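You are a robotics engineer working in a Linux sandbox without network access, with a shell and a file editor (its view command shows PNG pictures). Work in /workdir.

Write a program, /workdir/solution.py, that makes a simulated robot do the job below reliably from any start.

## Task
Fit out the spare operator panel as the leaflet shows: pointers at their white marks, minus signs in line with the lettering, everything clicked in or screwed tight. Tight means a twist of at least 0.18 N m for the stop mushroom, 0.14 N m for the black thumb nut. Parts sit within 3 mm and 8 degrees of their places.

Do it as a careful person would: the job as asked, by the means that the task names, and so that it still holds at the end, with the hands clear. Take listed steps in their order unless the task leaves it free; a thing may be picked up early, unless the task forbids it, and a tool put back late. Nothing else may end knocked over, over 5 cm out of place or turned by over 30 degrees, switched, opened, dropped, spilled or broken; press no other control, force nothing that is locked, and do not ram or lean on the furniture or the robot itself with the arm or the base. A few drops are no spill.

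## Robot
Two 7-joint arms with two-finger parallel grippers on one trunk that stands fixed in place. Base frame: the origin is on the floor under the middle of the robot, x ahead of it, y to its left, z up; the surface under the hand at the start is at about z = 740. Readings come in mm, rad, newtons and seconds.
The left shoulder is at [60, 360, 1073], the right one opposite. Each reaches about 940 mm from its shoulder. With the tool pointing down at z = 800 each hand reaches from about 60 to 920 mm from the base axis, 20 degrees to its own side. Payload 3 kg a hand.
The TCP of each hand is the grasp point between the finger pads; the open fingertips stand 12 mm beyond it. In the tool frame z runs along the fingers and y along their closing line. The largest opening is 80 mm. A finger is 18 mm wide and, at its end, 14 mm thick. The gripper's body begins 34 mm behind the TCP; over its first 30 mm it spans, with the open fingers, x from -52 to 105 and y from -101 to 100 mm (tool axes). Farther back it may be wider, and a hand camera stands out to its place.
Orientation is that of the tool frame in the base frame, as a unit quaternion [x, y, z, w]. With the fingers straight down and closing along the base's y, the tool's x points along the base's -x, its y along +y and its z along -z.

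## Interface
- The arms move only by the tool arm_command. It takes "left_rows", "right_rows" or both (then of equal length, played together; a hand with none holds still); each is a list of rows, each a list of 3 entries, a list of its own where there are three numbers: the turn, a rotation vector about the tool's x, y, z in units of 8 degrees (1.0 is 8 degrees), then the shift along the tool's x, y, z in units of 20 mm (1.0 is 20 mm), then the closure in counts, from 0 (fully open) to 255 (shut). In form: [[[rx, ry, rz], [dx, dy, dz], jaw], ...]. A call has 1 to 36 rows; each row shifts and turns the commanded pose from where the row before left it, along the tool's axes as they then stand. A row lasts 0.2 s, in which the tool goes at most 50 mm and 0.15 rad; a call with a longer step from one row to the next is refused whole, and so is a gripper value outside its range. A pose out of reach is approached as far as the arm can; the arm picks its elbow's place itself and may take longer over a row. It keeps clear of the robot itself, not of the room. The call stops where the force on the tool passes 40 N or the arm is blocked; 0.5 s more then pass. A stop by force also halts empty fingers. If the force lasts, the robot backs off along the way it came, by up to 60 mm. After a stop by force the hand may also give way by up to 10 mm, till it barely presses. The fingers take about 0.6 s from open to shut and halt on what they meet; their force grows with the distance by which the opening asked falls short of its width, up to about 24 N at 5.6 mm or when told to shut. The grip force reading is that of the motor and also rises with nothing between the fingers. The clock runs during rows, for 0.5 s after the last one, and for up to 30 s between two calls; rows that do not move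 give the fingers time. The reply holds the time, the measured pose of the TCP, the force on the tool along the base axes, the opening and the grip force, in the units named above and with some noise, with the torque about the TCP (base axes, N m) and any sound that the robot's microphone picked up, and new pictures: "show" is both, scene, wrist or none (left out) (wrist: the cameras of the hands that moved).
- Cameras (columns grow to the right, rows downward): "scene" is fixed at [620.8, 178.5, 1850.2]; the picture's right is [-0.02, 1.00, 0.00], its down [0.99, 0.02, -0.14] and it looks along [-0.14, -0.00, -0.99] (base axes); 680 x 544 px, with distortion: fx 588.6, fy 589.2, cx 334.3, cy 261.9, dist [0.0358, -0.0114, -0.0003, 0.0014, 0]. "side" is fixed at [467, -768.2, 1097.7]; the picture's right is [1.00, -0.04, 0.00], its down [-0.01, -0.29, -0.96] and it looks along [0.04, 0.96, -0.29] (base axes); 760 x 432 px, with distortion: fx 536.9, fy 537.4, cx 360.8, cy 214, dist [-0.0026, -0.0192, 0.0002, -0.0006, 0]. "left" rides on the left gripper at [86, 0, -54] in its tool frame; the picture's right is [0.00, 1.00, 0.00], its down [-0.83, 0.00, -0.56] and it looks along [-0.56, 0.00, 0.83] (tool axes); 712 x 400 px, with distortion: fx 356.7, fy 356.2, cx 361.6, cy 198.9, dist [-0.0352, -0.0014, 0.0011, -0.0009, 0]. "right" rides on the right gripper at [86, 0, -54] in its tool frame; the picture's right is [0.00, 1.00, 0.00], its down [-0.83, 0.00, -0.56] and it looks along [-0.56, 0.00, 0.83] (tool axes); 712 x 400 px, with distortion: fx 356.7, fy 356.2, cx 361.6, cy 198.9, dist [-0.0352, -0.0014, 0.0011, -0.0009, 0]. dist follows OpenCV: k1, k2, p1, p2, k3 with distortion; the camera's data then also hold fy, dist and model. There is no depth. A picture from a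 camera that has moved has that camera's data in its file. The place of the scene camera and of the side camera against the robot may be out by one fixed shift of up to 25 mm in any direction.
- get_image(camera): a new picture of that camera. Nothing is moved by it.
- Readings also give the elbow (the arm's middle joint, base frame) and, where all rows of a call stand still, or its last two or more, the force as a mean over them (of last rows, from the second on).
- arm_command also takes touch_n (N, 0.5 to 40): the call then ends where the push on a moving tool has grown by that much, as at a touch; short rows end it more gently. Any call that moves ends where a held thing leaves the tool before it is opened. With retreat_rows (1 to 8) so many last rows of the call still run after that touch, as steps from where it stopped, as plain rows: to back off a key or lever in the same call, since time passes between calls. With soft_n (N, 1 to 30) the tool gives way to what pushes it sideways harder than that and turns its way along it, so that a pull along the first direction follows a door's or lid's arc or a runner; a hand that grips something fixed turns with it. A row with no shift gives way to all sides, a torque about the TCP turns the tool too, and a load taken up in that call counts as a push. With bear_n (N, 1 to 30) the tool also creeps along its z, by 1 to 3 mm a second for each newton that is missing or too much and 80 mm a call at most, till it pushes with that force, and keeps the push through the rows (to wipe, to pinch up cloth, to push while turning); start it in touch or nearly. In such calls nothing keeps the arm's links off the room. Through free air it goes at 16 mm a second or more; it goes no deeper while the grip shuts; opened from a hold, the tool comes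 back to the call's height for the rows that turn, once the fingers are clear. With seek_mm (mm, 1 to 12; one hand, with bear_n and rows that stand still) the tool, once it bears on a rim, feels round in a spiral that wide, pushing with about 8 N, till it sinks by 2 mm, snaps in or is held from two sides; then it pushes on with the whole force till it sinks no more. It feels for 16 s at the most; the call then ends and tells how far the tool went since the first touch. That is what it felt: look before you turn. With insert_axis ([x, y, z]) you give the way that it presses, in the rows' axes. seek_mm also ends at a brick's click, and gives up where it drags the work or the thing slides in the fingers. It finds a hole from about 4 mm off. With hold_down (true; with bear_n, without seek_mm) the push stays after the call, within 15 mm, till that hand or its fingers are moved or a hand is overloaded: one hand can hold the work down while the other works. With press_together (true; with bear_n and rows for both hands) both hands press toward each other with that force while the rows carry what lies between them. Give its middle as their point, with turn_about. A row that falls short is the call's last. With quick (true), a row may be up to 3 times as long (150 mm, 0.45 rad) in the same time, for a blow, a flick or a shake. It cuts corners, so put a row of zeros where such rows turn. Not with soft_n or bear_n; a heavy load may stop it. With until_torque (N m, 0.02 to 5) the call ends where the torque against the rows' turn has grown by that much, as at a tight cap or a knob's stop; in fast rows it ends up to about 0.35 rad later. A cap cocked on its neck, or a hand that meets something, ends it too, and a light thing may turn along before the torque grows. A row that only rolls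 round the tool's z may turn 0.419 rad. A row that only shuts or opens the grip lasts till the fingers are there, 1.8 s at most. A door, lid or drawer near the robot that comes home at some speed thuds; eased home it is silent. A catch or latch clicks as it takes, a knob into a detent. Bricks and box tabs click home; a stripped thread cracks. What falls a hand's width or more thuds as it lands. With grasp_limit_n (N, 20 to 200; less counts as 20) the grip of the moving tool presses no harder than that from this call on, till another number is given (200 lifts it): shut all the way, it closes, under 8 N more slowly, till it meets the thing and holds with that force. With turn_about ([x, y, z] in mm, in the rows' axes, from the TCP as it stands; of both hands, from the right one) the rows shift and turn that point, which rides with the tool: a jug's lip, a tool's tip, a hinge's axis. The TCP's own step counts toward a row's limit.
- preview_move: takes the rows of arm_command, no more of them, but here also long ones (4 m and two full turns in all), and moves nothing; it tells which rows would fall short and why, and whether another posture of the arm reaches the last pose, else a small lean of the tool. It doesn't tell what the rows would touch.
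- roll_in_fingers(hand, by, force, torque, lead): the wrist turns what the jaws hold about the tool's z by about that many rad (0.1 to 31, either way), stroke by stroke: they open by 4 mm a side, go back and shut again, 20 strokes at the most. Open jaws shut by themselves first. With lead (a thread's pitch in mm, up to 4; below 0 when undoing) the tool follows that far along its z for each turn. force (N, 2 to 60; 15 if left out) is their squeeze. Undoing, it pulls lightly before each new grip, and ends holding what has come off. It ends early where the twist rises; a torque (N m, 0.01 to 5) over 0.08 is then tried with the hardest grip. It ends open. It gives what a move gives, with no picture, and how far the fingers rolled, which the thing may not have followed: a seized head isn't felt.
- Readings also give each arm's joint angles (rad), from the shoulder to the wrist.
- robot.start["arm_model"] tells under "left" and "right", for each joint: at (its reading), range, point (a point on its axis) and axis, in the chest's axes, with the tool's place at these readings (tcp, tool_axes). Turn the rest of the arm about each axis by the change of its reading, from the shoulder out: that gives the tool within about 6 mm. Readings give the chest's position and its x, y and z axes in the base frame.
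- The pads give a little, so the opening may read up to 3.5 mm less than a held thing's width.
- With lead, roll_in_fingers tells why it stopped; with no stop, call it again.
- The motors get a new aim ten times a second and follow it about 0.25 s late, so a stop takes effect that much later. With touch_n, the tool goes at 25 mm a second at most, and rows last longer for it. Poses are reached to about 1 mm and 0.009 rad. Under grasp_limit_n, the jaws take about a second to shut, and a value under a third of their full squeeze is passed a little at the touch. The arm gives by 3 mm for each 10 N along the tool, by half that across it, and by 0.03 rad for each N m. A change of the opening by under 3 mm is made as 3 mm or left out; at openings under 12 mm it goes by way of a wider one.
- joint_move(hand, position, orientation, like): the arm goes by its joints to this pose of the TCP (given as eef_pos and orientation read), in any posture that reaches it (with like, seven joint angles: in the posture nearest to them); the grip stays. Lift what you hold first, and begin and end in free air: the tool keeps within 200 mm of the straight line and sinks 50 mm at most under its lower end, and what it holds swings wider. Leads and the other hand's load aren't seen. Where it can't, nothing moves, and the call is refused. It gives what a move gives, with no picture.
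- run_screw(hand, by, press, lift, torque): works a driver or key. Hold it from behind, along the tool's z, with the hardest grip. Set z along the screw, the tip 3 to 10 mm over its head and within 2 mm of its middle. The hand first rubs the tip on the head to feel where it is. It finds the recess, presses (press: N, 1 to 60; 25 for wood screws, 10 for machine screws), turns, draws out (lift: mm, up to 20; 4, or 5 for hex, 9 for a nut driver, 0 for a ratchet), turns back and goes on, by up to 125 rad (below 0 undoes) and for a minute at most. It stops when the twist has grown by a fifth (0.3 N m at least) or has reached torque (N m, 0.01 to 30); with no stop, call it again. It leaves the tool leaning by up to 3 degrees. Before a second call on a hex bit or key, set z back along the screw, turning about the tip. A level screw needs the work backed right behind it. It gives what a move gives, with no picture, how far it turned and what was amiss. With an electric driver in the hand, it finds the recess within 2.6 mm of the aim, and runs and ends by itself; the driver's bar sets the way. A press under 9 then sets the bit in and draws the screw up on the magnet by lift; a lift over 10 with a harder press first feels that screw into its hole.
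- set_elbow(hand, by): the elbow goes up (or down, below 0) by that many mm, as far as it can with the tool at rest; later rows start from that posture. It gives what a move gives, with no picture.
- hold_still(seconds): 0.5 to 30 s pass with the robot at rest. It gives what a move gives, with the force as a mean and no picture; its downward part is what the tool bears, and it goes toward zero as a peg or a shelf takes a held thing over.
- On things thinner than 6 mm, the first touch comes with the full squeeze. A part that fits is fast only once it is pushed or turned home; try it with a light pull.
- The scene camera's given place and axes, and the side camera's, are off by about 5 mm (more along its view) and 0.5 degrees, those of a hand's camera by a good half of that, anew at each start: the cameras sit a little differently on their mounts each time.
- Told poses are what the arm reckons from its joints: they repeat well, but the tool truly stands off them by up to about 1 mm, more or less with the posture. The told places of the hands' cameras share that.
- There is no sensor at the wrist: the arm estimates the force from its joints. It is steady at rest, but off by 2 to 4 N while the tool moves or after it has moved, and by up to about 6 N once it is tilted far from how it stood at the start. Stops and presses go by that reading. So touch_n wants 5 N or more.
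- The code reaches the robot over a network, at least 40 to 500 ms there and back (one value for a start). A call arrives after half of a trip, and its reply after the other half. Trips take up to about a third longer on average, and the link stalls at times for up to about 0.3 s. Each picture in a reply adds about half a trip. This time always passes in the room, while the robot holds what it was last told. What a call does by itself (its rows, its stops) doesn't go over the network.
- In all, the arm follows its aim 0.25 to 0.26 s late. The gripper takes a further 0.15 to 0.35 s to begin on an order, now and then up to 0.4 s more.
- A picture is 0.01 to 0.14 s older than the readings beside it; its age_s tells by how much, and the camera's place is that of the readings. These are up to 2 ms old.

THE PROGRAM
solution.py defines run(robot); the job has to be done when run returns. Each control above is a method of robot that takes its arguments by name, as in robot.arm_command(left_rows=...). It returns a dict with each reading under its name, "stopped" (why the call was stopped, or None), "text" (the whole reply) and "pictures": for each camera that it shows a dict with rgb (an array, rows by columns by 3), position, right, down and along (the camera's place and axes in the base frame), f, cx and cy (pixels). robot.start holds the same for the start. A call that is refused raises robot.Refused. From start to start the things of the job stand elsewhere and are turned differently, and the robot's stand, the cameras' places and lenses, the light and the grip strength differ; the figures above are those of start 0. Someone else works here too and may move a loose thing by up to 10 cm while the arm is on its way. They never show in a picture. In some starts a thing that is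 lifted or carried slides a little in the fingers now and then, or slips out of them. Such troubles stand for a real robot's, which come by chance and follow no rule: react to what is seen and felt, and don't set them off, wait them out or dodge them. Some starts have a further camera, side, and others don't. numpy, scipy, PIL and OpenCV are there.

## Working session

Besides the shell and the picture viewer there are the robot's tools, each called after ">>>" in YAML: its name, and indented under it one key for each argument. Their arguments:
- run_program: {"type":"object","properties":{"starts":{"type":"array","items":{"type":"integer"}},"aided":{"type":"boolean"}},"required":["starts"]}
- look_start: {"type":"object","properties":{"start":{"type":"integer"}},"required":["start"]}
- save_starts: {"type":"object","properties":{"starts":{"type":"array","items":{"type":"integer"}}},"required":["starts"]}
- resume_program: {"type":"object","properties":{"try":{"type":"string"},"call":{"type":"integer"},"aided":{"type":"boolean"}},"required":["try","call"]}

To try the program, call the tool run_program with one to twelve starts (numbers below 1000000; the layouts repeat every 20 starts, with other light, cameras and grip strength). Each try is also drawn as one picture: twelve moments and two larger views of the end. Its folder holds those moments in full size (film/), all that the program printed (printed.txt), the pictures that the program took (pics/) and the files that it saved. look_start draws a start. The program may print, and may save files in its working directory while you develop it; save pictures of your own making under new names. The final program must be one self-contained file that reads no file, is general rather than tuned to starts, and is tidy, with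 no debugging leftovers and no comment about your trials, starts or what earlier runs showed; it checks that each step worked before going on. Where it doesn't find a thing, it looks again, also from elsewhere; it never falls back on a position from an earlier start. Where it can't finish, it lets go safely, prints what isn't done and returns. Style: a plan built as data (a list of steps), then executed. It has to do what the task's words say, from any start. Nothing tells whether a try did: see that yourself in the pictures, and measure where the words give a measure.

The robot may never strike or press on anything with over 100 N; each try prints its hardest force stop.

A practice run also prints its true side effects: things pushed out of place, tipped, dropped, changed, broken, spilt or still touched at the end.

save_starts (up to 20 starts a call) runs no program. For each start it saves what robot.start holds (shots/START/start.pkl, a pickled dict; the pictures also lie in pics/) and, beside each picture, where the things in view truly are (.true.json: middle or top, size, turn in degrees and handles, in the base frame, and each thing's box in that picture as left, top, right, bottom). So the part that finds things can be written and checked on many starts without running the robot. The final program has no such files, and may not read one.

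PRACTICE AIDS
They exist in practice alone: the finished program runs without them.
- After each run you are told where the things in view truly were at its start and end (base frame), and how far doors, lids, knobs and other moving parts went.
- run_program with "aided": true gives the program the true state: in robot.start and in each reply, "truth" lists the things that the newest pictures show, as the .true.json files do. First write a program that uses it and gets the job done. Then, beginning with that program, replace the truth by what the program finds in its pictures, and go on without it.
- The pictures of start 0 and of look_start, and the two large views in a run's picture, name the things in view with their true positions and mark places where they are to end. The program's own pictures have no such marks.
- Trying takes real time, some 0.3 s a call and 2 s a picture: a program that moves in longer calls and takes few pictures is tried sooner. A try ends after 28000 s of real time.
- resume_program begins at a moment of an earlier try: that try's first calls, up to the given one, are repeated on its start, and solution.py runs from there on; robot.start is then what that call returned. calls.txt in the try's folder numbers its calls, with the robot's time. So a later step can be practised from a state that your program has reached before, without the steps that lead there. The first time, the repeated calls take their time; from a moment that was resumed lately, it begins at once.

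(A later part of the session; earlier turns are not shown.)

>>> run_program:
  starts: [330,331,332,333,334,335,336,337,338,339]

```text
start 330: the program ran to its end; ended at 1609 s after 803 calls; force stops 0; side effects: none; picture: runs/050_start330/film.png
truly, at the start (base frame, mm): stop collar middle [742.0, 135.0, 745.0], turned -34.0 degrees; scale ring middle [442.0, -73.0, 744.0], turned 117.0 degrees; hand feed wheel middle [777.0, -279.0, 748.0], turned 48.0 degrees; green lamp lens middle [515.0, 220.0, 751.0], turned 16.0 degrees; orange lamp lens middle [766.0, 64.0, 751.0], turned -82.0 degrees; red lamp lens middle [470.0, 3.0, 751.0], turned 110.0 degrees; green push button middle [443.0, 118.0, 753.0], turned 178.0 degrees; red push button middle [565.0, 243.0, 753.0], turned -157.0 degrees; white push button middle [631.0, 399.0, 753.0], turned -135.0 degrees; blue push button middle [457.0, 305.0, 753.0], turned -84.0 degrees; pointer knob middle [754.0, 274.0, 749.0], turned 163.0 degrees; pointer knob middle [702.0, 288.0, 749.0], turned -178.0 degrees; pointer knob middle [752.0, -381.0, 749.0], turned -13.0 degrees; white plus keycap middle [684.0, -340.0, 750.0], turned 84.0 degrees; yellow minus keycap middle [787.0, -11.0, 750.0], turned 20.0 degrees; yellow minus keycap middle [680.0, -277.0, 750.0], turned -131.0 degrees
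truly, at the end (base frame, mm): stop collar middle [673.0, 127.0, 791.0], turned 11.0 degrees; scale ring middle [575.0, -111.0, 790.0], turned 116.0 degrees; hand feed wheel middle [575.0, -111.0, 804.0], turned 48.0 degrees; green lamp lens middle [683.0, 62.0, 790.0], turned 112.0 degrees; orange lamp lens middle [683.0, 22.0, 790.0], turned 108.0 degrees; red lamp lens middle [683.0, -18.0, 790.0], turned 93.0 degrees; green push button middle [570.0, 135.0, 788.0], turned 178.0 degrees; red push button middle [570.0, 87.0, 788.0], turned -157.0 degrees; white push button middle [570.0, 39.0, 788.0], turned -139.0 degrees; blue push button middle [570.0, -9.0, 788.0], turned -84.0 degrees; pointer knob middle [629.0, 14.0, 798.0], turned -87.0 degrees; pointer knob middle [629.0, 66.0, 798.0], turned -90.0 degrees; pointer knob middle [629.0, -38.0, 798.0], turned -90.0 degrees; white plus keycap middle [697.0, -112.0, 788.0], turned 90.0 degrees; yellow minus keycap middle [667.0, -82.0, 788.0], turned -90.0 degrees; yellow minus keycap middle [637.0, -112.0, 788.0], turned -89.0 degrees
The panel is fitted out.

start 331: the program ran to its end; ended at 1688 s after 841 calls; force stops 0; side effects: none; picture: runs/050_start331/film.png
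truly, at the start (base frame, mm): stop collar middle [748.0, 252.0, 745.0], turned 179.0 degrees; scale ring middle [446.0, -175.0, 744.0], turned -118.0 degrees; hand feed wheel middle [506.0, -387.0, 748.0], turned 124.0 degrees; green lamp lens middle [727.0, 76.0, 751.0], turned -128.0 degrees; orange lamp lens middle [631.0, 241.0, 751.0], turned 103.0 degrees; red lamp lens middle [670.0, 326.0, 751.0], turned 156.0 degrees; green push button middle [581.0, 333.0, 753.0], turned 57.0 degrees; red push button middle [702.0, 27.0, 753.0], turned -160.0 degrees; white push button middle [526.0, 306.0, 753.0], turned -20.0 degrees; blue push button middle [391.0, 106.0, 753.0], turned 179.0 degrees; pointer knob middle [624.0, 423.0, 749.0], turned -168.0 degrees; pointer knob middle [732.0, 316.0, 749.0], turned 80.0 degrees; pointer knob middle [623.0, -274.0, 749.0], turned 0.0 degrees; white plus keycap middle [569.0, -348.0, 750.0], turned 171.0 degrees; yellow minus keycap middle [750.0, -40.0, 750.0], turned 78.0 degrees; yellow minus keycap middle [736.0, -201.0, 750.0], turned -71.0 degrees
truly, at the end (base frame, mm): stop collar middle [623.0, 126.0, 791.0], turned -166.0 degrees; scale ring middle [525.0, -112.0, 790.0], turned -118.0 degrees; hand feed wheel middle [524.0, -112.0, 804.0], turned 123.0 degrees; green lamp lens middle [633.0, 62.0, 790.0], turned -50.0 degrees; orange lamp lens middle [633.0, 22.0, 790.0], turned 95.0 degrees; red lamp lens middle [633.0, -18.0, 790.0], turned 91.0 degrees; green push button middle [520.0, 135.0, 788.0], turned 57.0 degrees; red push button middle [520.0, 87.0, 788.0], turned -99.0 degrees; white push button middle [520.0, 39.0, 788.0], turned -20.0 degrees; blue push button middle [520.0, -9.0, 788.0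], turned 179.0 degrees; pointer knob middle [579.0, -38.0, 798.0], turned -90.0 degrees; pointer knob middle [579.0, 66.0, 798.0], turned -90.0 degrees; pointer knob middle [579.0, 14.0, 798.0], turned -90.0 degrees; white plus keycap middle [617.0, -142.0, 788.0], turned 179.0 degrees; yellow minus keycap middle [617.0, -82.0, 788.0], turned 90.0 degrees; yellow minus keycap middle [587.0, -112.0, 788.0], turned 90.0 degrees
Trying again: the minus keycap isn't where it was.
The panel is fitted out.

start 332: the program ran to its end; ended at 1434 s after 756 calls; force stops 0; side effects: none; picture: runs/050_start332/film.png
truly, at the start (base frame, mm): stop collar middle [592.0, 288.0, 745.0], turned 31.0 degrees; scale ring middle [715.0, -293.0, 744.0], turned -108.0 degrees; hand feed wheel middle [654.0, -456.0, 748.0], turned -67.0 degrees; green lamp lens middle [694.0, 57.0, 751.0], turned -175.0 degrees; orange lamp lens middle [651.0, 127.0, 751.0], turned -70.0 degrees; red lamp lens middle [440.0, 100.0, 751.0], turned 157.0 degrees; green push button middle [526.0, 162.0, 753.0], turned -56.0 degrees; red push button middle [769.0, 323.0, 753.0], turned -62.0 degrees; white push button middle [719.0, 111.0, 753.0], turned -166.0 degrees; blue push button middle [748.0, 267.0, 753.0], turned -153.0 degrees; pointer knob middle [729.0, -42.0, 749.0], turned -100.0 degrees; pointer knob middle [631.0, 209.0, 749.0], turned 13.0 degrees; pointer knob middle [390.0, -122.0, 749.0], turned -56.0 degrees; white plus keycap middle [690.0, -223.0, 750.0], turned 178.0 degrees; yellow minus keycap middle [785.0, -362.0, 750.0], turned 177.0 degrees; yellow minus keycap middle [573.0, -354.0, 750.0], turned -2.0 degrees
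truly, at the end (base frame, mm): stop collar middle [622.0, 26.0, 791.0], turned 45.0 degrees; scale ring middle [525.0, -212.0, 790.0], turned -108.0 degrees; hand feed wheel middle [525.0, -211.0, 804.0], turned -67.0 degrees; green lamp lens middle [633.0, -38.0, 790.0], turned 99.0 degrees; orange lamp lens middle [633.0, -78.0, 790.0], turned 114.0 degrees; red lamp lens middle [633.0, -118.0, 790.0], turned -65.0 degrees; green push button middle [520.0, 35.0, 788.0], turned -55.0 degrees; red push button middle [520.0, -13.0, 788.0], turned -32.0 degrees; white push button middle [520.0, -61.0, 788.0], turned -166.0 degrees; blue push button middle [520.0, -109.0, 788.0], turned -138.0 degrees; pointer knob middle [579.0, -34.0, 798.0], turned -90.0 degrees; pointer knob middle [579.0, -138.0, 798.0], turned -89.0 degrees; pointer knob middle [579.0, -86.0, 798.0], turned -91.0 degrees; white plus keycap middle [647.0, -212.0, 788.0], turned 180.0 degrees; yellow minus keycap middle [587.0, -212.0, 788.0], turned -90.0 degrees; yellow minus keycap middle [617.0, -182.0, 788.0], turned 89.0 degrees
The panel is fitted out.

start 333: the program ran to its end; ended at 1584 s after 825 calls; force stops 0; side effects: none; picture: runs/050_start333/film.png
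truly, at the start (base frame, mm): stop collar middle [758.0, 10.0, 745.0], turned -118.0 degrees; scale ring middle [738.0, -346.0, 744.0], turned 108.0 degrees; hand feed wheel middle [458.0, -140.0, 748.0], turned 143.0 degrees; green lamp lens middle [785.0, 431.0, 751.0], turned 30.0 degrees; orange lamp lens middle [444.0, 88.0, 751.0], turned 108.0 degrees; red lamp lens middle [509.0, 245.0, 751.0], turned -14.0 degrees; green push button middle [333.0, 123.0, 753.0], turned -123.0 degrees; red push button middle [714.0, 336.0, 753.0], turned -93.0 degrees; white push button middle [766.0, 195.0, 753.0], turned -32.0 degrees; blue push button middle [453.0, -32.0, 753.0], turned 75.0 degrees; pointer knob middle [483.0, 340.0, 749.0], turned -80.0 degrees; pointer knob middle [612.0, 311.0, 749.0], turned 12.0 degrees; pointer knob middle [547.0, -271.0, 749.0], turned 31.0 degrees; white plus keycap middle [496.0, -389.0, 750.0], turned 167.0 degrees; yellow minus keycap middle [363.0, -185.0, 750.0], turned -139.0 degrees; yellow minus keycap middle [595.0, -435.0, 750.0], turned 154.0 degrees
truly, at the end (base frame, mm): stop collar middle [673.0, 127.0, 791.0], turned -68.0 degrees; scale ring middle [575.0, -111.0, 790.0], turned 108.0 degrees; hand feed wheel middle [576.0, -112.0, 804.0], turned 143.0 degrees; green lamp lens middle [683.0, 62.0, 790.0], turned 106.0 degrees; orange lamp lens middle [683.0, 22.0, 790.0], turned 99.0 degrees; red lamp lens middle [683.0, -18.0, 790.0], turned 87.0 degrees; green push button middle [570.0, 135.0, 788.0], turned -123.0 degrees; red push button middle [570.0, 87.0, 788.0], turned -124.0 degrees; white push button middle [570.0, 39.0, 788.0], turned -92.0 degrees; blue push button middle [570.0, -9.0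, 788.0], turned 69.0 degrees; pointer knob middle [629.0, -38.0, 798.0], turned -90.0 degrees; pointer knob middle [629.0, 66.0, 798.0], turned -90.0 degrees; pointer knob middle [629.0, 14.0, 798.0], turned -90.0 degrees; white plus keycap middle [667.0, -142.0, 788.0], turned 180.0 degrees; yellow minus keycap middle [667.0, -82.0, 788.0], turned -90.0 degrees; yellow minus keycap middle [637.0, -112.0, 788.0], turned 91.0 degrees
Trying again: the part slipped out of the fingers.
Trying again: the part slipped out of the fingers.
The panel is fitted out.

start 334: the program ran to its end; ended at 1446 s after 775 calls; force stops 0; side effects: none; picture: runs/050_start334/film.png
truly, at the start (base frame, mm): stop collar middle [687.0, 286.0, 745.0], turned -75.0 degrees; scale ring middle [660.0, -245.0, 744.0], turned -8.0 degrees; hand feed wheel middle [505.0, -332.0, 748.0], turned 178.0 degrees; green lamp lens middle [529.0, 490.0, 751.0], turned -139.0 degrees; orange lamp lens middle [803.0, 406.0, 751.0], turned 156.0 degrees; red lamp lens middle [650.0, 358.0, 751.0], turned 49.0 degrees; green push button middle [711.0, 206.0, 753.0], turned -131.0 degrees; red push button middle [439.0, 133.0, 753.0], turned -121.0 degrees; white push button middle [590.0, 313.0, 753.0], turned -167.0 degrees; blue push button middle [733.0, 75.0, 753.0], turned -113.0 degrees; pointer knob middle [562.0, 412.0, 749.0], turned 128.0 degrees; pointer knob middle [486.0, 394.0, 749.0], turned -58.0 degrees; pointer knob middle [404.0, -46.0, 749.0], turned 119.0 degrees; white plus keycap middle [390.0, 2.0, 750.0], turned 153.0 degrees; yellow minus keycap middle [702.0, -128.0, 750.0], turned -122.0 degrees; yellow minus keycap middle [640.0, -159.0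, 750.0], turned -25.0 degrees
truly, at the end (base frame, mm): stop collar middle [622.0, 176.0, 791.0], turned -60.0 degrees; scale ring middle [525.0, -61.0, 790.0], turned -8.0 degrees; hand feed wheel middle [525.0, -61.0, 804.0], turned 178.0 degrees; green lamp lens middle [633.0, 112.0, 790.0], turned 119.0 degrees; orange lamp lens middle [633.0, 72.0, 790.0], turned 115.0 degrees; red lamp lens middle [633.0, 32.0, 790.0], turned 133.0 degrees; green push button middle [520.0, 185.0, 788.0], turned -131.0 degrees; red push button middle [520.0, 137.0, 788.0], turned -165.0 degrees; white push button middle [520.0, 89.0, 788.0], turned -167.0 degrees; blue push button middle [520.0, 41.0, 788.0], turned -98.0 degrees; pointer knob middle [579.0, 64.0, 798.0], turned -90.0 degrees; pointer knob middle [579.0, 12.0, 798.0], turned -89.0 degrees; pointer knob middle [579.0, 116.0, 798.0], turned -90.0 degrees; white plus keycap middle [617.0, -92.0, 788.0], turned 180.0 degrees; yellow minus keycap middle [617.0, -32.0, 788.0], turned -90.0 degrees; yellow minus keycap middle [587.0, -62.0, 788.0], turned -90.0 degrees
The panel is fitted out.

start 335: the program ran to its end; ended at 1922 s after 845 calls; force stops 0; side effects: none; picture: runs/050_start335/film.png
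truly, at the start (base frame, mm): stop collar middle [787.0, 360.0, 745.0], turned 81.0 degrees; scale ring middle [863.0, -231.0, 744.0], turned 173.0 degrees; hand feed wheel middle [894.0, -93.0, 748.0], turned 100.0 degrees; green lamp lens middle [854.0, 482.0, 751.0], turned -66.0 degrees; orange lamp lens middle [542.0, -9.0, 751.0], turned 76.0 degrees; red lamp lens middle [906.0, 155.0, 751.0], turned -2.0 degrees; green push button middle [613.0, 473.0, 753.0], turned -60.0 degrees; red push button middle [929.0, 375.0, 753.0], turned -117.0 degrees; white push button middle [619.0, 122.0, 753.0], turned 113.0 degrees; blue push button middle [620.0, 268.0, 753.0], turned -102.0 degrees; pointer knob middle [680.0, 289.0, 749.0], turned 165.0 degrees; pointer knob middle [544.0, 277.0, 749.0], turned 152.0 degrees; pointer knob middle [456.0, -248.0, 749.0], turned -130.0 degrees; white plus keycap middle [791.0, -174.0, 750.0], turned -40.0 degrees; yellow minus keycap middle [619.0, -267.0, 750.0], turned 144.0 degrees; yellow minus keycap middle [552.0, 35.0, 750.0], turned 128.0 degrees
truly, at the end (base frame, mm): stop collar middle [772.0, 175.0, 791.0], turned 96.0 degrees; scale ring middle [675.0, -62.0, 790.0], turned 158.0 degrees; hand feed wheel middle [675.0, -63.0, 804.0], turned 36.0 degrees; green lamp lens middle [783.0, 112.0, 790.0], turned 88.0 degrees; orange lamp lens middle [783.0, 72.0, 790.0], turned 99.0 degrees; red lamp lens middle [783.0, 32.0, 790.0], turned 103.0 degrees; green push button middle [670.0, 185.0, 788.0], turned -64.0 degrees; red push button middle [670.0, 137.0, 788.0], turned -57.0 degrees; white push button middle [670.0, 89.0, 788.0], turned 173.0 degrees; blue push button middle [670.0, 41.0, 788.0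], turned -102.0 degrees; pointer knob middle [729.0, 116.0, 798.0], turned -90.0 degrees; pointer knob middle [729.0, 64.0, 798.0], turned -89.0 degrees; pointer knob middle [729.0, 12.0, 798.0], turned -91.0 degrees; white plus keycap middle [797.0, -62.0, 788.0], turned -90.0 degrees; yellow minus keycap middle [737.0, -62.0, 788.0], turned 90.0 degrees; yellow minus keycap middle [767.0, -32.0, 788.0], turned 89.0 degrees
Trying again: the green button isn't where it was.
The panel is fitted out.

start 336: the program ran to its end; ended at 1691 s after 836 calls; force stops 0; side effects: none; picture: runs/050_start336/film.png
truly, at the start (base frame, mm): stop collar middle [504.0, 426.0, 745.0], turned 63.0 degrees; scale ring middle [795.0, -456.0, 744.0], turned -147.0 degrees; hand feed wheel middle [454.0, -389.0, 748.0], turned -101.0 degrees; green lamp lens middle [404.0, 227.0, 751.0], turned 0.0 degrees; orange lamp lens middle [694.0, 18.0, 751.0], turned 59.0 degrees; red lamp lens middle [284.0, 252.0, 751.0], turned -57.0 degrees; green push button middle [522.0, 344.0, 753.0], turned 97.0 degrees; red push button middle [667.0, 181.0, 753.0], turned 125.0 degrees; white push button middle [720.0, 117.0, 753.0], turned 24.0 degrees; blue push button middle [512.0, 230.0, 753.0], turned -76.0 degrees; pointer knob middle [593.0, 215.0, 749.0], turned -25.0 degrees; pointer knob middle [389.0, 63.0, 749.0], turned -82.0 degrees; pointer knob middle [634.0, -360.0, 749.0], turned 89.0 degrees; white plus keycap middle [720.0, -189.0, 750.0], turned 79.0 degrees; yellow minus keycap middle [674.0, -249.0, 750.0], turned -5.0 degrees; yellow minus keycap middle [399.0, -228.0, 750.0], turned -172.0 degrees
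truly, at the end (base frame, mm): stop collar middle [623.0, 76.0, 791.0], turned 78.0 degrees; scale ring middle [525.0, -162.0, 790.0], turned -146.0 degrees; hand feed wheel middle [525.0, -162.0, 804.0], turned -86.0 degrees; green lamp lens middle [633.0, 12.0, 790.0], turned 73.0 degrees; orange lamp lens middle [633.0, -28.0, 790.0], turned 127.0 degrees; red lamp lens middle [633.0, -68.0, 790.0], turned 114.0 degrees; green push button middle [520.0, 85.0, 788.0], turned 97.0 degrees; red push button middle [520.0, 37.0, 788.0], turned 165.0 degrees; white push button middle [520.0, -11.0, 788.0], turned -22.0 degrees; blue push button middle [520.0, -59.0, 788.0], turned -91.0 degrees; pointer knob middle [579.0, 16.0, 798.0], turned -91.0 degrees; pointer knob middle [579.0, -36.0, 798.0], turned -91.0 degrees; pointer knob middle [579.0, -88.0, 798.0], turned -90.0 degrees; white plus keycap middle [647.0, -162.0, 788.0], turned 90.0 degrees; yellow minus keycap middle [617.0, -132.0, 788.0], turned 90.0 degrees; yellow minus keycap middle [587.0, -162.0, 788.0], turned -89.0 degrees
Trying again: the red button isn't where it was.
The panel is fitted out.

start 337: the program ran to its end; ended at 1977 s after 872 calls; force stops 0; side effects: none; picture: runs/050_start337/film.png
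truly, at the start (base frame, mm): stop collar middle [766.0, -24.0, 745.0], turned 123.0 degrees; scale ring middle [804.0, -376.0, 744.0], turned -112.0 degrees; hand feed wheel middle [701.0, -274.0, 748.0], turned -32.0 degrees; green lamp lens middle [522.0, 138.0, 751.0], turned -105.0 degrees; orange lamp lens middle [850.0, 224.0, 751.0], turned -178.0 degrees; red lamp lens middle [492.0, 237.0, 751.0], turned -151.0 degrees; green push button middle [442.0, 197.0, 753.0], turned 97.0 degrees; red push button middle [512.0, -67.0, 753.0], turned -86.0 degrees; white push button middle [771.0, 75.0, 753.0], turned -99.0 degrees; blue push button middle [488.0, 19.0, 753.0], turned -135.0 degrees; pointer knob middle [618.0, 420.0, 749.0], turned -128.0 degrees; pointer knob middle [468.0, 114.0, 749.0], turned 120.0 degrees; pointer knob middle [637.0, -367.0, 749.0], turned -9.0 degrees; white plus keycap middle [789.0, -98.0, 750.0], turned -61.0 degrees; yellow minus keycap middle [512.0, -205.0, 750.0], turned 153.0 degrees; yellow minus keycap middle [761.0, -154.0, 750.0], turned -163.0 degrees
truly, at the end (base frame, mm): stop collar middle [674.0, 76.0, 791.0], turned 49.0 degrees; scale ring middle [575.0, -162.0, 790.0], turned -113.0 degrees; hand feed wheel middle [575.0, -162.0, 804.0], turned -1.0 degrees; green lamp lens middle [683.0, 12.0, 790.0], turned 137.0 degrees; orange lamp lens middle [683.0, -28.0, 790.0], turned 97.0 degrees; red lamp lens middle [683.0, -68.0, 790.0], turned 95.0 degrees; green push button middle [570.0, 85.0, 788.0], turned 97.0 degrees; red push button middle [570.0, 37.0, 788.0], turned -25.0 degrees; white push button middle [570.0, -11.0, 788.0], turned -86.0 degrees; blue push button middle [570.0, -59.0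, 788.0], turned 180.0 degrees; pointer knob middle [629.0, -88.0, 798.0], turned -89.0 degrees; pointer knob middle [629.0, 16.0, 798.0], turned -88.0 degrees; pointer knob middle [629.0, -36.0, 798.0], turned -90.0 degrees; white plus keycap middle [697.0, -162.0, 788.0], turned -90.0 degrees; yellow minus keycap middle [637.0, -162.0, 788.0], turned 90.0 degrees; yellow minus keycap middle [667.0, -132.0, 788.0], turned -91.0 degrees
Trying again: the knob isn't where it was.
The panel is fitted out.

start 338: the program ran to its end; ended at 1755 s after 820 calls; force stops 0; side effects: none; picture: runs/050_start338/film.png
truly, at the start (base frame, mm): stop collar middle [675.0, 507.0, 745.0], turned -71.0 degrees; scale ring middle [639.0, -215.0, 744.0], turned 64.0 degrees; hand feed wheel middle [415.0, -222.0, 748.0], turned -38.0 degrees; green lamp lens middle [700.0, 431.0, 751.0], turned 36.0 degrees; orange lamp lens middle [793.0, 321.0, 751.0], turned -162.0 degrees; red lamp lens middle [789.0, 29.0, 751.0], turned -127.0 degrees; green push button middle [515.0, 187.0, 753.0], turned 155.0 degrees; red push button middle [523.0, 440.0, 753.0], turned -15.0 degrees; white push button middle [733.0, 351.0, 753.0], turned -132.0 degrees; blue push button middle [780.0, 244.0, 753.0], turned -143.0 degrees; pointer knob middle [482.0, 319.0, 749.0], turned 72.0 degrees; pointer knob middle [651.0, 272.0, 749.0], turned -149.0 degrees; pointer knob middle [501.0, -179.0, 749.0], turned 134.0 degrees; white plus keycap middle [436.0, -39.0, 750.0], turned -120.0 degrees; yellow minus keycap middle [717.0, -257.0, 750.0], turned -147.0 degrees; yellow minus keycap middle [448.0, 98.0, 750.0], turned 36.0 degrees
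truly, at the end (base frame, mm): stop collar middle [672.0, 176.0, 791.0], turned -56.0 degrees; scale ring middle [575.0, -62.0, 790.0], turned 107.0 degrees; hand feed wheel middle [574.0, -62.0, 804.0], turned -23.0 degrees; green lamp lens middle [683.0, 112.0, 790.0], turned 115.0 degrees; orange lamp lens middle [683.0, 72.0, 790.0], turned 122.0 degrees; red lamp lens middle [683.0, 32.0, 790.0], turned 124.0 degrees; green push button middle [570.0, 185.0, 788.0], turned 155.0 degrees; red push button middle [570.0, 137.0, 788.0], turned -74.0 degrees; white push button middle [570.0, 89.0, 788.0], turned -133.0 degrees; blue push button middle [570.0, 41.0, 788.0], turned -157.0 degrees; pointer knob middle [629.0, 64.0, 798.0], turned -91.0 degrees; pointer knob middle [629.0, 116.0, 798.0], turned -90.0 degrees; pointer knob middle [629.0, 12.0, 798.0], turned -90.0 degrees; white plus keycap middle [697.0, -62.0, 788.0], turned -91.0 degrees; yellow minus keycap middle [667.0, -32.0, 788.0], turned -90.0 degrees; yellow minus keycap middle [637.0, -62.0, 788.0], turned -90.0 degrees
Trying again: the scale ring isn't where it was.
The panel is fitted out.

start 339: the program ran to its end; ended at 1521 s after 759 calls; force stops 0; side effects: none; picture: runs/050_start339/film.png
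truly, at the start (base frame, mm): stop collar middle [721.0, 195.0, 745.0], turned 126.0 degrees; scale ring middle [773.0, -225.0, 744.0], turned 179.0 degrees; hand feed wheel middle [679.0, -261.0, 748.0], turned -38.0 degrees; green lamp lens middle [714.0, 320.0, 751.0], turned -80.0 degrees; orange lamp lens middle [440.0, 101.0, 751.0], turned -37.0 degrees; red lamp lens middle [740.0, 395.0, 751.0], turned 97.0 degrees; green push button middle [604.0, 219.0, 753.0], turned -9.0 degrees; red push button middle [791.0, 47.0, 753.0], turned -11.0 degrees; white push button middle [413.0, 295.0, 753.0], turned 47.0 degrees; blue push button middle [523.0, 317.0, 753.0], turned -128.0 degrees; pointer knob middle [503.0, 202.0, 749.0], turned -143.0 degrees; pointer knob middle [614.0, 323.0, 749.0], turned -121.0 degrees; pointer knob middle [430.0, -158.0, 749.0], turned -52.0 degrees; white plus keycap middle [747.0, -62.0, 750.0], turned 43.0 degrees; yellow minus keycap middle [767.0, -159.0, 750.0], turned 71.0 degrees; yellow minus keycap middle [444.0, 18.0, 750.0], turned 129.0 degrees
truly, at the end (base frame, mm): stop collar middle [673.0, 126.0, 791.0], turned 127.0 degrees; scale ring middle [575.0, -112.0, 790.0], turned 179.0 degrees; hand feed wheel middle [575.0, -112.0, 804.0], turned -38.0 degrees; green lamp lens middle [683.0, 62.0, 790.0], turned 157.0 degrees; orange lamp lens middle [683.0, 22.0, 790.0], turned -81.0 degrees; red lamp lens middle [683.0, -18.0, 790.0], turned 80.0 degrees; green push button middle [570.0, 135.0, 788.0], turned -22.0 degrees; red push button middle [570.0, 87.0, 788.0], turned -56.0 degrees; white push button middle [570.0, 39.0, 788.0], turned 47.0 degrees; blue push button middle [570.0, -9.0, 788.0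], turned -143.0 degrees; pointer knob middle [629.0, 66.0, 798.0], turned -90.0 degrees; pointer knob middle [629.0, -38.0, 798.0], turned -90.0 degrees; pointer knob middle [629.0, 14.0, 798.0], turned -90.0 degrees; white plus keycap middle [697.0, -112.0, 788.0], turned 91.0 degrees; yellow minus keycap middle [667.0, -82.0, 788.0], turned 90.0 degrees; yellow minus keycap middle [637.0, -112.0, 788.0], turned 90.0 degrees
The panel is fitted out.
```

>>> run_program:
  starts: [320,321,322,323,324,325,326,327,328,329]

```text
start 320: the program ran to its end; ended at 1513 s after 817 calls; force stops 0; side effects: none; picture: runs/051_start320/film.png
truly, at the start (base frame, mm): stop collar middle [593.0, 541.0, 745.0], turned 73.0 degrees; scale ring middle [664.0, -142.0, 744.0], turned 110.0 degrees; hand feed wheel middle [689.0, -234.0, 748.0], turned -121.0 degrees; green lamp lens middle [783.0, 421.0, 751.0], turned 11.0 degrees; orange lamp lens middle [399.0, 171.0, 751.0], turned -114.0 degrees; red lamp lens middle [698.0, 217.0, 751.0], turned -86.0 degrees; green push button middle [622.0, 435.0, 753.0], turned -144.0 degrees; red push button middle [426.0, 296.0, 753.0], turned -118.0 degrees; white push button middle [737.0, 350.0, 753.0], turned 147.0 degrees; blue push button middle [427.0, 96.0, 753.0], turned 86.0 degrees; pointer knob middle [313.0, 411.0, 749.0], turned 0.0 degrees; pointer knob middle [532.0, 393.0, 749.0], turned -77.0 degrees; pointer knob middle [486.0, -191.0, 749.0], turned 162.0 degrees; white plus keycap middle [797.0, -164.0, 750.0], turned -85.0 degrees; yellow minus keycap middle [420.0, -51.0, 750.0], turned -161.0 degrees; yellow minus keycap middle [712.0, -2.0, 750.0], turned 47.0 degrees
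truly, at the end (base frame, mm): stop collar middle [622.0, 226.0, 791.0], turned 88.0 degrees; scale ring middle [525.0, -12.0, 790.0], turned 65.0 degrees; hand feed wheel middle [525.0, -12.0, 804.0], turned -121.0 degrees; green lamp lens middle [633.0, 162.0, 790.0], turned 86.0 degrees; orange lamp lens middle [633.0, 122.0, 790.0], turned 98.0 degrees; red lamp lens middle [633.0, 82.0, 790.0], turned 146.0 degrees; green push button middle [520.0, 235.0, 788.0], turned -144.0 degrees; red push button middle [520.0, 187.0, 788.0], turned -179.0 degrees; white push button middle [520.0, 139.0, 788.0], turned 132.0 degrees; blue push button middle [520.0, 91.0, 788.0], turned 41.0 degrees; pointer knob middle [579.0, 62.0, 798.0], turned -90.0 degrees; pointer knob middle [579.0, 166.0, 798.0], turned -89.0 degrees; pointer knob middle [579.0, 114.0, 798.0], turned -92.0 degrees; white plus keycap middle [617.0, -42.0, 788.0], turned -90.0 degrees; yellow minus keycap middle [587.0, -12.0, 788.0], turned -90.0 degrees; yellow minus keycap middle [617.0, 18.0, 788.0], turned 90.0 degrees
The panel is fitted out.

start 321: the program ran to its end; ended at 2016 s after 985 calls; force stops 0; side effects: none; picture: runs/051_start321/film.png
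truly, at the start (base frame, mm): stop collar middle [677.0, 308.0, 745.0], turned -150.0 degrees; scale ring middle [778.0, -224.0, 744.0], turned 7.0 degrees; hand feed wheel middle [793.0, 4.0, 748.0], turned -61.0 degrees; green lamp lens middle [792.0, 271.0, 751.0], turned -116.0 degrees; orange lamp lens middle [462.0, 397.0, 751.0], turned 118.0 degrees; red lamp lens middle [477.0, 6.0, 751.0], turned 156.0 degrees; green push button middle [441.0, 278.0, 753.0], turned 97.0 degrees; red push button middle [785.0, 341.0, 753.0], turned 108.0 degrees; white push button middle [780.0, 159.0, 753.0], turned 164.0 degrees; blue push button middle [615.0, 231.0, 753.0], turned -61.0 degrees; pointer knob middle [609.0, 431.0, 749.0], turned -123.0 degrees; pointer knob middle [499.0, 128.0, 749.0], turned 144.0 degrees; pointer knob middle [593.0, -209.0, 749.0], turned 151.0 degrees; white plus keycap middle [650.0, -343.0, 750.0], turned -20.0 degrees; yellow minus keycap middle [682.0, -431.0, 750.0], turned -162.0 degrees; yellow minus keycap middle [765.0, -302.0, 750.0], turned -62.0 degrees
truly, at the end (base frame, mm): stop collar middle [673.0, 125.0, 791.0], turned -141.0 degrees; scale ring middle [575.0, -112.0, 790.0], turned 7.0 degrees; hand feed wheel middle [575.0, -112.0, 804.0], turned -97.0 degrees; green lamp lens middle [683.0, 62.0, 790.0], turned 157.0 degrees; orange lamp lens middle [683.0, 22.0, 790.0], turned 71.0 degrees; red lamp lens middle [683.0, -18.0, 790.0], turned -34.0 degrees; green push button middle [570.0, 135.0, 788.0], turned 97.0 degrees; red push button middle [570.0, 87.0, 788.0], turned 138.0 degrees; white push button middle [570.0, 39.0, 788.0], turned -177.0 degrees; blue push button middle [570.0, -9.0, 788.0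], turned -61.0 degrees; pointer knob middle [629.0, -38.0, 798.0], turned -90.0 degrees; pointer knob middle [629.0, 66.0, 798.0], turned -89.0 degrees; pointer knob middle [629.0, 14.0, 798.0], turned -90.0 degrees; white plus keycap middle [697.0, -112.0, 788.0], turned 0.0 degrees; yellow minus keycap middle [637.0, -112.0, 788.0], turned -91.0 degrees; yellow minus keycap middle [667.0, -82.0, 788.0], turned -91.0 degrees
Trying again: the hand didn't get down to its place.
Trying again: the knob is turned the wrong way.
Trying again: the part slipped out of the fingers.
Trying again: the part slipped out of the fingers.
The panel is fitted out.

start 322: the program ran to its end; ended at 1612 s after 833 calls; force stops 0; side effects: none; picture: runs/051_start322/film.png
truly, at the start (base frame, mm): stop collar middle [566.0, 413.0, 745.0], turned 174.0 degrees; scale ring middle [623.0, -178.0, 744.0], turned -178.0 degrees; hand feed wheel middle [585.0, -291.0, 748.0], turned 43.0 degrees; green lamp lens middle [494.0, 205.0, 751.0], turned -97.0 degrees; orange lamp lens middle [782.0, -14.0, 751.0], turned 4.0 degrees; red lamp lens middle [740.0, 280.0, 751.0], turned 127.0 degrees; green push button middle [546.0, 499.0, 753.0], turned -111.0 degrees; red push button middle [461.0, 8.0, 753.0], turned 70.0 degrees; white push button middle [664.0, 359.0, 753.0], turned -104.0 degrees; blue push button middle [773.0, 163.0, 753.0], turned -36.0 degrees; pointer knob middle [853.0, 381.0, 749.0], turned 92.0 degrees; pointer knob middle [501.0, 422.0, 749.0], turned -37.0 degrees; pointer knob middle [488.0, -106.0, 749.0], turned -173.0 degrees; white plus keycap middle [650.0, -432.0, 750.0], turned -50.0 degrees; yellow minus keycap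 middle [763.0, -163.0, 750.0], turned 116.0 degrees; yellow minus keycap middle [696.0, -337.0, 750.0], turned -156.0 degrees
truly, at the end (base frame, mm): stop collar middle [672.0, 176.0, 791.0], turned -171.0 degrees; scale ring middle [575.0, -62.0, 790.0], turned -147.0 degrees; hand feed wheel middle [575.0, -61.0, 804.0], turned 43.0 degrees; green lamp lens middle [683.0, 112.0, 790.0], turned 152.0 degrees; orange lamp lens middle [683.0, 72.0, 790.0], turned 100.0 degrees; red lamp lens middle [683.0, 32.0, 790.0], turned 101.0 degrees; green push button middle [570.0, 185.0, 788.0], turned -111.0 degrees; red push button middle [570.0, 137.0, 788.0], turned 70.0 degrees; white push button middle [570.0, 89.0, 788.0], turned -104.0 degrees; blue push button middle [570.0, 41.0, 788.0], turned -19.0 degrees; pointer knob middle [629.0, 12.0, 798.0], turned -91.0 degrees; pointer knob middle [629.0, 64.0, 798.0], turned -90.0 degrees; pointer knob middle [629.0, 116.0, 798.0], turned -90.0 degrees; white plus keycap middle [667.0, -92.0, 788.0], turned -91.0 degrees; yellow minus keycap middle [667.0, -32.0, 788.0], turned 90.0 degrees; yellow minus keycap middle [637.0, -62.0, 788.0], turned -90.0 degrees
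The panel is fitted out.

start 323: the program ran to its end; ended at 1618 s after 761 calls; force stops 0; side effects: none; picture: runs/051_start323/film.png
truly, at the start (base frame, mm): stop collar middle [381.0, 309.0, 745.0], turned -91.0 degrees; scale ring middle [449.0, -4.0, 744.0], turned 129.0 degrees; hand feed wheel middle [759.0, -205.0, 748.0], turned -9.0 degrees; green lamp lens middle [587.0, 473.0, 751.0], turned -163.0 degrees; orange lamp lens middle [654.0, 346.0, 751.0], turned 21.0 degrees; red lamp lens middle [468.0, 362.0, 751.0], turned 18.0 degrees; green push button middle [403.0, 143.0, 753.0], turned 85.0 degrees; red push button middle [696.0, 462.0, 753.0], turned 167.0 degrees; white push button middle [479.0, 161.0, 753.0], turned 60.0 degrees; blue push button middle [587.0, 345.0, 753.0], turned 37.0 degrees; pointer knob middle [750.0, 183.0, 749.0], turned -165.0 degrees; pointer knob middle [677.0, 286.0, 749.0], turned 81.0 degrees; pointer knob middle [756.0, -86.0, 749.0], turned -175.0 degrees; white plus keycap middle [618.0, -214.0, 750.0], turned -90.0 degrees; yellow minus keycap middle [473.0, -140.0, 750.0], turned -115.0 degrees; yellow minus keycap middle [669.0, -229.0, 750.0], turned -175.0 degrees
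truly, at the end (base frame, mm): stop collar middle [673.0, 176.0, 791.0], turned -76.0 degrees; scale ring middle [575.0, -62.0, 790.0], turned 129.0 degrees; hand feed wheel middle [575.0, -62.0, 804.0], turned -9.0 degrees; green lamp lens middle [683.0, 112.0, 790.0], turned 136.0 degrees; orange lamp lens middle [683.0, 72.0, 790.0], turned 117.0 degrees; red lamp lens middle [683.0, 32.0, 790.0], turned 97.0 degrees; green push button middle [570.0, 185.0, 788.0], turned 85.0 degrees; red push button middle [570.0, 137.0, 788.0], turned 166.0 degrees; white push button middle [570.0, 89.0, 788.0], turned 90.0 degrees; blue push button middle [570.0, 41.0, 788.0], turned 37.0 degrees; pointer knob middle [629.0, 116.0, 798.0], turned -91.0 degrees; pointer knob middle [629.0, 64.0, 798.0], turned -91.0 degrees; pointer knob middle [629.0, 12.0, 798.0], turned -91.0 degrees; white plus keycap middle [667.0, -92.0, 788.0], turned -90.0 degrees; yellow minus keycap middle [637.0, -62.0, 788.0], turned -90.0 degrees; yellow minus keycap middle [667.0, -32.0, 788.0], turned -91.0 degrees
Trying again: the stop mushroom isn't where it was.
The panel is fitted out.

start 324: the program ran to its end; ended at 1617 s after 766 calls; force stops 0; side effects: none; picture: runs/051_start324/film.png
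truly, at the start (base frame, mm): stop collar middle [717.0, -85.0, 745.0], turned 12.0 degrees; scale ring middle [707.0, -229.0, 744.0], turned 163.0 degrees; hand feed wheel middle [573.0, -390.0, 748.0], turned 166.0 degrees; green lamp lens middle [705.0, 377.0, 751.0], turned 73.0 degrees; orange lamp lens middle [489.0, 212.0, 751.0], turned 2.0 degrees; red lamp lens middle [538.0, 216.0, 751.0], turned 1.0 degrees; green push button middle [431.0, -24.0, 753.0], turned 45.0 degrees; red push button middle [446.0, 56.0, 753.0], turned 171.0 degrees; white push button middle [622.0, 182.0, 753.0], turned 9.0 degrees; blue push button middle [373.0, 307.0, 753.0], turned -57.0 degrees; pointer knob middle [552.0, 432.0, 749.0], turned -59.0 degrees; pointer knob middle [396.0, 233.0, 749.0], turned 145.0 degrees; pointer knob middle [541.0, -317.0, 749.0], turned -10.0 degrees; white plus keycap middle [310.0, -246.0, 750.0], turned 9.0 degrees; yellow minus keycap middle [637.0, -285.0, 750.0], turned 169.0 degrees; yellow minus keycap middle [438.0, -80.0, 750.0], turned 179.0 degrees
truly, at the end (base frame, mm): stop collar middle [623.0, 76.0, 791.0], turned 42.0 degrees; scale ring middle [525.0, -162.0, 790.0], turned 178.0 degrees; hand feed wheel middle [526.0, -162.0, 804.0], turned 166.0 degrees; green lamp lens middle [633.0, 12.0, 790.0], turned 100.0 degrees; orange lamp lens middle [633.0, -28.0, 790.0], turned 125.0 degrees; red lamp lens middle [633.0, -68.0, 790.0], turned 115.0 degrees; green push button middle [520.0, 85.0, 788.0], turned 45.0 degrees; red push button middle [520.0, 37.0, 788.0], turned 126.0 degrees; white push button middle [520.0, -11.0, 788.0], turned 9.0 degrees; blue push button middle [520.0, -59.0, 788.0], turned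 -56.0 degrees; pointer knob middle [579.0, -88.0, 798.0], turned -90.0 degrees; pointer knob middle [579.0, 16.0, 798.0], turned -90.0 degrees; pointer knob middle [579.0, -36.0, 798.0], turned -90.0 degrees; white plus keycap middle [617.0, -192.0, 788.0], turned 0.0 degrees; yellow minus keycap middle [617.0, -132.0, 788.0], turned 90.0 degrees; yellow minus keycap middle [587.0, -162.0, 788.0], turned -90.0 degrees
The panel is fitted out.

start 325: the program ran to its end; ended at 1714 s after 770 calls; force stops 0; side effects: none; picture: runs/051_start325/film.png
truly, at the start (base frame, mm): stop collar middle [751.0, 47.0, 745.0], turned 21.0 degrees; scale ring middle [740.0, -330.0, 744.0], turned -163.0 degrees; hand feed wheel middle [494.0, -337.0, 748.0], turned 17.0 degrees; green lamp lens middle [374.0, 115.0, 751.0], turned -99.0 degrees; orange lamp lens middle [650.0, 123.0, 751.0], turned 35.0 degrees; red lamp lens middle [592.0, 269.0, 751.0], turned -97.0 degrees; green push button middle [480.0, 208.0, 753.0], turned 123.0 degrees; red push button middle [403.0, -69.0, 753.0], turned -152.0 degrees; white push button middle [756.0, 235.0, 753.0], turned 108.0 degrees; blue push button middle [588.0, 135.0, 753.0], turned 171.0 degrees; pointer knob middle [691.0, 326.0, 749.0], turned -136.0 degrees; pointer knob middle [437.0, 90.0, 749.0], turned 134.0 degrees; pointer knob middle [565.0, -412.0, 749.0], turned -70.0 degrees; white plus keycap middle [656.0, -325.0, 750.0], turned -110.0 degrees; yellow minus keycap middle [751.0, -109.0, 750.0], turned 25.0 degrees; yellow minus keycap middle [631.0, -399.0, 750.0], turned 114.0 degrees
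truly, at the end (base frame, mm): stop collar middle [623.0, 27.0, 791.0], turned 37.0 degrees; scale ring middle [525.0, -212.0, 790.0], turned -163.0 degrees; hand feed wheel middle [525.0, -211.0, 804.0], turned 80.0 degrees; green lamp lens middle [633.0, -38.0, 790.0], turned 139.0 degrees; orange lamp lens middle [633.0, -78.0, 790.0], turned -149.0 degrees; red lamp lens middle [633.0, -118.0, 790.0], turned -115.0 degrees; green push button middle [520.0, 35.0, 788.0], turned 123.0 degrees; red push button middle [520.0, -13.0, 788.0], turned -138.0 degrees; white push button middle [520.0, -61.0, 788.0], turned 77.0 degrees; blue push button middle [520.0, -109.0, 788.0], turned 171.0 degrees; pointer knob middle [579.0, -138.0, 798.0], turned -90.0 degrees; pointer knob middle [579.0, -34.0, 798.0], turned -90.0 degrees; pointer knob middle [579.0, -86.0, 798.0], turned -90.0 degrees; white plus keycap middle [647.0, -212.0, 788.0], turned -90.0 degrees; yellow minus keycap middle [617.0, -182.0, 788.0], turned 90.0 degrees; yellow minus keycap middle [587.0, -212.0, 788.0], turned 90.0 degrees
Trying again: the hand wheel isn't where it was.
The panel is fitted out.

start 326: the program ran to its end; ended at 1733 s after 862 calls; force stops 0; side effects: none; picture: runs/051_start326/film.png
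truly, at the start (base frame, mm): stop collar middle [804.0, 263.0, 745.0], turned 170.0 degrees; scale ring middle [816.0, -424.0, 744.0], turned 29.0 degrees; hand feed wheel middle [495.0, -322.0, 748.0], turned 65.0 degrees; green lamp lens middle [770.0, -12.0, 751.0], turned 45.0 degrees; orange lamp lens middle [757.0, 146.0, 751.0], turned 165.0 degrees; red lamp lens middle [772.0, 84.0, 751.0], turned 14.0 degrees; green push button middle [396.0, 39.0, 753.0], turned 118.0 degrees; red push button middle [750.0, 328.0, 753.0], turned 6.0 degrees; white push button middle [548.0, 384.0, 753.0], turned -117.0 degrees; blue push button middle [721.0, 246.0, 753.0], turned 30.0 degrees; pointer knob middle [533.0, 215.0, 749.0], turned -102.0 degrees; pointer knob middle [688.0, 313.0, 749.0], turned 27.0 degrees; pointer knob middle [464.0, -207.0, 749.0], turned -118.0 degrees; white plus keycap middle [570.0, -329.0, 750.0], turned 46.0 degrees; yellow minus keycap middle [712.0, -320.0, 750.0], turned 63.0 degrees; yellow minus keycap middle [516.0, -494.0, 750.0], turned 66.0 degrees
truly, at the end (base frame, mm): stop collar middle [672.0, 76.0, 791.0], turned -175.0 degrees; scale ring middle [575.0, -162.0, 790.0], turned -33.0 degrees; hand feed wheel middle [576.0, -162.0, 804.0], turned 65.0 degrees; green lamp lens middle [683.0, 12.0, 790.0], turned 98.0 degrees; orange lamp lens middle [683.0, -28.0, 790.0], turned 101.0 degrees; red lamp lens middle [683.0, -68.0, 790.0], turned 86.0 degrees; green push button middle [570.0, 85.0, 788.0], turned 118.0 degrees; red push button middle [570.0, 37.0, 788.0], turned 5.0 degrees; white push button middle [570.0, -11.0, 788.0], turned -116.0 degrees; blue push button middle [570.0, -59.0, 788.0],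 turned 30.0 degrees; pointer knob middle [629.0, -36.0, 798.0], turned -90.0 degrees; pointer knob middle [629.0, -88.0, 798.0], turned -91.0 degrees; pointer knob middle [629.0, 16.0, 798.0], turned -88.0 degrees; white plus keycap middle [667.0, -192.0, 788.0], turned -1.0 degrees; yellow minus keycap middle [667.0, -132.0, 788.0], turned 90.0 degrees; yellow minus keycap middle [637.0, -162.0, 788.0], turned 90.0 degrees
Trying again: the part slipped out of the fingers.
The panel is fitted out.

start 327: the program ran to its end; ended at 1629 s after 824 calls; force stops 0; side effects: none; picture: runs/051_start327/film.png
truly, at the start (base frame, mm): stop collar middle [728.0, 90.0, 745.0], turned -30.0 degrees; scale ring middle [352.0, -52.0, 744.0], turned 148.0 degrees; hand feed wheel middle [563.0, -206.0, 748.0], turned -139.0 degrees; green lamp lens middle [670.0, 378.0, 751.0], turned 8.0 degrees; orange lamp lens middle [518.0, 378.0, 751.0], turned -65.0 degrees; red lamp lens middle [682.0, 216.0, 751.0], turned 82.0 degrees; green push button middle [395.0, 134.0, 753.0], turned -107.0 degrees; red push button middle [453.0, 50.0, 753.0], turned -117.0 degrees; white push button middle [717.0, 398.0, 753.0], turned 36.0 degrees; blue push button middle [571.0, 430.0, 753.0], turned 159.0 degrees; pointer knob middle [639.0, 278.0, 749.0], turned 62.0 degrees; pointer knob middle [412.0, 372.0, 749.0], turned 107.0 degrees; pointer knob middle [780.0, -232.0, 749.0], turned -122.0 degrees; white plus keycap middle [438.0, -220.0, 750.0], turned 169.0 degrees; yellow minus keycap middle [427.0, -8.0, 750.0], turned 69.0 degrees; yellow minus keycap middle [765.0, -286.0, 750.0], turned 122.0 degrees
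truly, at the end (base frame, mm): stop collar middle [623.0, 175.0, 791.0], turned -57.0 degrees; scale ring middle [525.0, -62.0, 790.0], turned 148.0 degrees; hand feed wheel middle [525.0, -61.0, 804.0], turned -123.0 degrees; green lamp lens middle [633.0, 112.0, 790.0], turned 95.0 degrees; orange lamp lens middle [633.0, 72.0, 790.0], turned 97.0 degrees; red lamp lens middle [633.0, 32.0, 790.0], turned 97.0 degrees; green push button middle [520.0, 185.0, 788.0], turned -107.0 degrees; red push button middle [520.0, 137.0, 788.0], turned -71.0 degrees; white push button middle [520.0, 89.0, 788.0], turned 36.0 degrees; blue push button middle [520.0, 41.0, 788.0], turned 160.0 degrees; pointer knob middle [579.0, 116.0, 798.0], turned -91.0 degrees; pointer knob middle [579.0, 64.0, 798.0], turned -90.0 degrees; pointer knob middle [579.0, 12.0, 798.0], turned -90.0 degrees; white plus keycap middle [647.0, -62.0, 788.0], turned 180.0 degrees; yellow minus keycap middle [617.0, -32.0, 788.0], turned 89.0 degrees; yellow minus keycap middle [587.0, -62.0, 788.0], turned 90.0 degrees
Trying again: the part slipped out of the fingers.
The panel is fitted out.

start 328: the program ran to its end; ended at 1655 s after 808 calls; force stops 0; side effects: none; picture: runs/051_start328/film.png
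truly, at the start (base frame, mm): stop collar middle [736.0, -7.0, 745.0], turned 152.0 degrees; scale ring middle [609.0, -303.0, 744.0], turned -16.0 degrees; hand feed wheel middle [651.0, -379.0, 748.0], turned -174.0 degrees; green lamp lens middle [586.0, 305.0, 751.0], turned -19.0 degrees; orange lamp lens middle [365.0, 42.0, 751.0], turned 26.0 degrees; red lamp lens middle [535.0, 239.0, 751.0], turned 172.0 degrees; green push button middle [342.0, 117.0, 753.0], turned -61.0 degrees; red push button middle [687.0, 240.0, 753.0], turned -110.0 degrees; white push button middle [721.0, 394.0, 753.0], turned 67.0 degrees; blue push button middle [770.0, 313.0, 753.0], turned -103.0 degrees; pointer knob middle [442.0, 181.0, 749.0], turned 31.0 degrees; pointer knob middle [412.0, 52.0, 749.0], turned 37.0 degrees; pointer knob middle [452.0, -329.0, 749.0], turned -48.0 degrees; white plus keycap middle [719.0, -230.0, 750.0], turned -161.0 degrees; yellow minus keycap middle [552.0, -211.0, 750.0], turned -67.0 degrees; yellow minus keycap middle [429.0, -280.0, 750.0], turned 140.0 degrees
truly, at the end (base frame, mm): stop collar middle [622.0, 127.0, 791.0], turned 136.0 degrees; scale ring middle [525.0, -112.0, 790.0], turned -16.0 degrees; hand feed wheel middle [524.0, -112.0, 804.0], turned -174.0 degrees; green lamp lens middle [633.0, 62.0, 790.0], turned 87.0 degrees; orange lamp lens middle [633.0, 22.0, 790.0], turned 110.0 degrees; red lamp lens middle [633.0, -18.0, 790.0], turned 101.0 degrees; green push button middle [520.0, 135.0, 788.0], turned -60.0 degrees; red push button middle [520.0, 87.0, 788.0], turned -81.0 degrees; white push button middle [520.0, 39.0, 788.0], turned 67.0 degrees; blue push button middle [520.0, -9.0,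 788.0], turned -74.0 degrees; pointer knob middle [579.0, 14.0, 798.0], turned -91.0 degrees; pointer knob middle [579.0, 66.0, 798.0], turned -91.0 degrees; pointer knob middle [579.0, -38.0, 798.0], turned -89.0 degrees; white plus keycap middle [647.0, -112.0, 788.0], turned -179.0 degrees; yellow minus keycap middle [617.0, -82.0, 788.0], turned -90.0 degrees; yellow minus keycap middle [587.0, -112.0, 788.0], turned 91.0 degrees
Trying again: the green button isn't where it was.
The panel is fitted out.

start 329: the program ran to its end; ended at 1722 s after 830 calls; force stops 0; side effects: none; picture: runs/051_start329/film.png
truly, at the start (base frame, mm): stop collar middle [600.0, 226.0, 745.0], turned 30.0 degrees; scale ring middle [543.0, -255.0, 744.0], turned 111.0 degrees; hand feed wheel middle [704.0, -102.0, 748.0], turned -171.0 degrees; green lamp lens middle [707.0, 148.0, 751.0], turned -150.0 degrees; orange lamp lens middle [740.0, 91.0, 751.0], turned -59.0 degrees; red lamp lens middle [413.0, 219.0, 751.0], turned 90.0 degrees; green push button middle [501.0, 221.0, 753.0], turned -135.0 degrees; red push button middle [444.0, 412.0, 753.0], turned 88.0 degrees; white push button middle [683.0, 229.0, 753.0], turned 72.0 degrees; blue push button middle [736.0, 327.0, 753.0], turned 44.0 degrees; pointer knob middle [710.0, 45.0, 749.0], turned 20.0 degrees; pointer knob middle [391.0, 98.0, 749.0], turned 156.0 degrees; pointer knob middle [479.0, -342.0, 749.0], turned 106.0 degrees; white plus keycap middle [751.0, -332.0, 750.0], turned -2.0 degrees; yellow minus keycap middle [624.0, -274.0, 750.0], turned 14.0 degrees; yellow minus keycap middle [443.0, -35.0, 750.0], turned -140.0 degrees
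truly, at the end (base frame, mm): stop collar middle [622.0, 126.0, 791.0], turned 15.0 degrees; scale ring middle [525.0, -112.0, 790.0], turned 126.0 degrees; hand feed wheel middle [525.0, -112.0, 804.0], turned -171.0 degrees; green lamp lens middle [633.0, 62.0, 790.0], turned 117.0 degrees; orange lamp lens middle [633.0, 22.0, 790.0], turned 97.0 degrees; red lamp lens middle [633.0, -18.0, 790.0], turned 127.0 degrees; green push button middle [520.0, 135.0, 788.0], turned -135.0 degrees; red push button middle [520.0, 87.0, 788.0], turned 73.0 degrees; white push button middle [520.0, 39.0, 788.0], turned 72.0 degrees; blue push button middle [520.0, -9.0, 788.0], turned 28.0 degrees; pointer knob middle [579.0, 14.0, 798.0], turned -89.0 degrees; pointer knob middle [579.0, 66.0, 798.0], turned -90.0 degrees; pointer knob middle [579.0, -38.0, 798.0], turned -88.0 degrees; white plus keycap middle [647.0, -112.0, 788.0], turned 0.0 degrees; yellow minus keycap middle [587.0, -112.0, 788.0], turned 90.0 degrees; yellow minus keycap middle [617.0, -82.0, 788.0], turned -90.0 degrees
The panel is fitted out.
```

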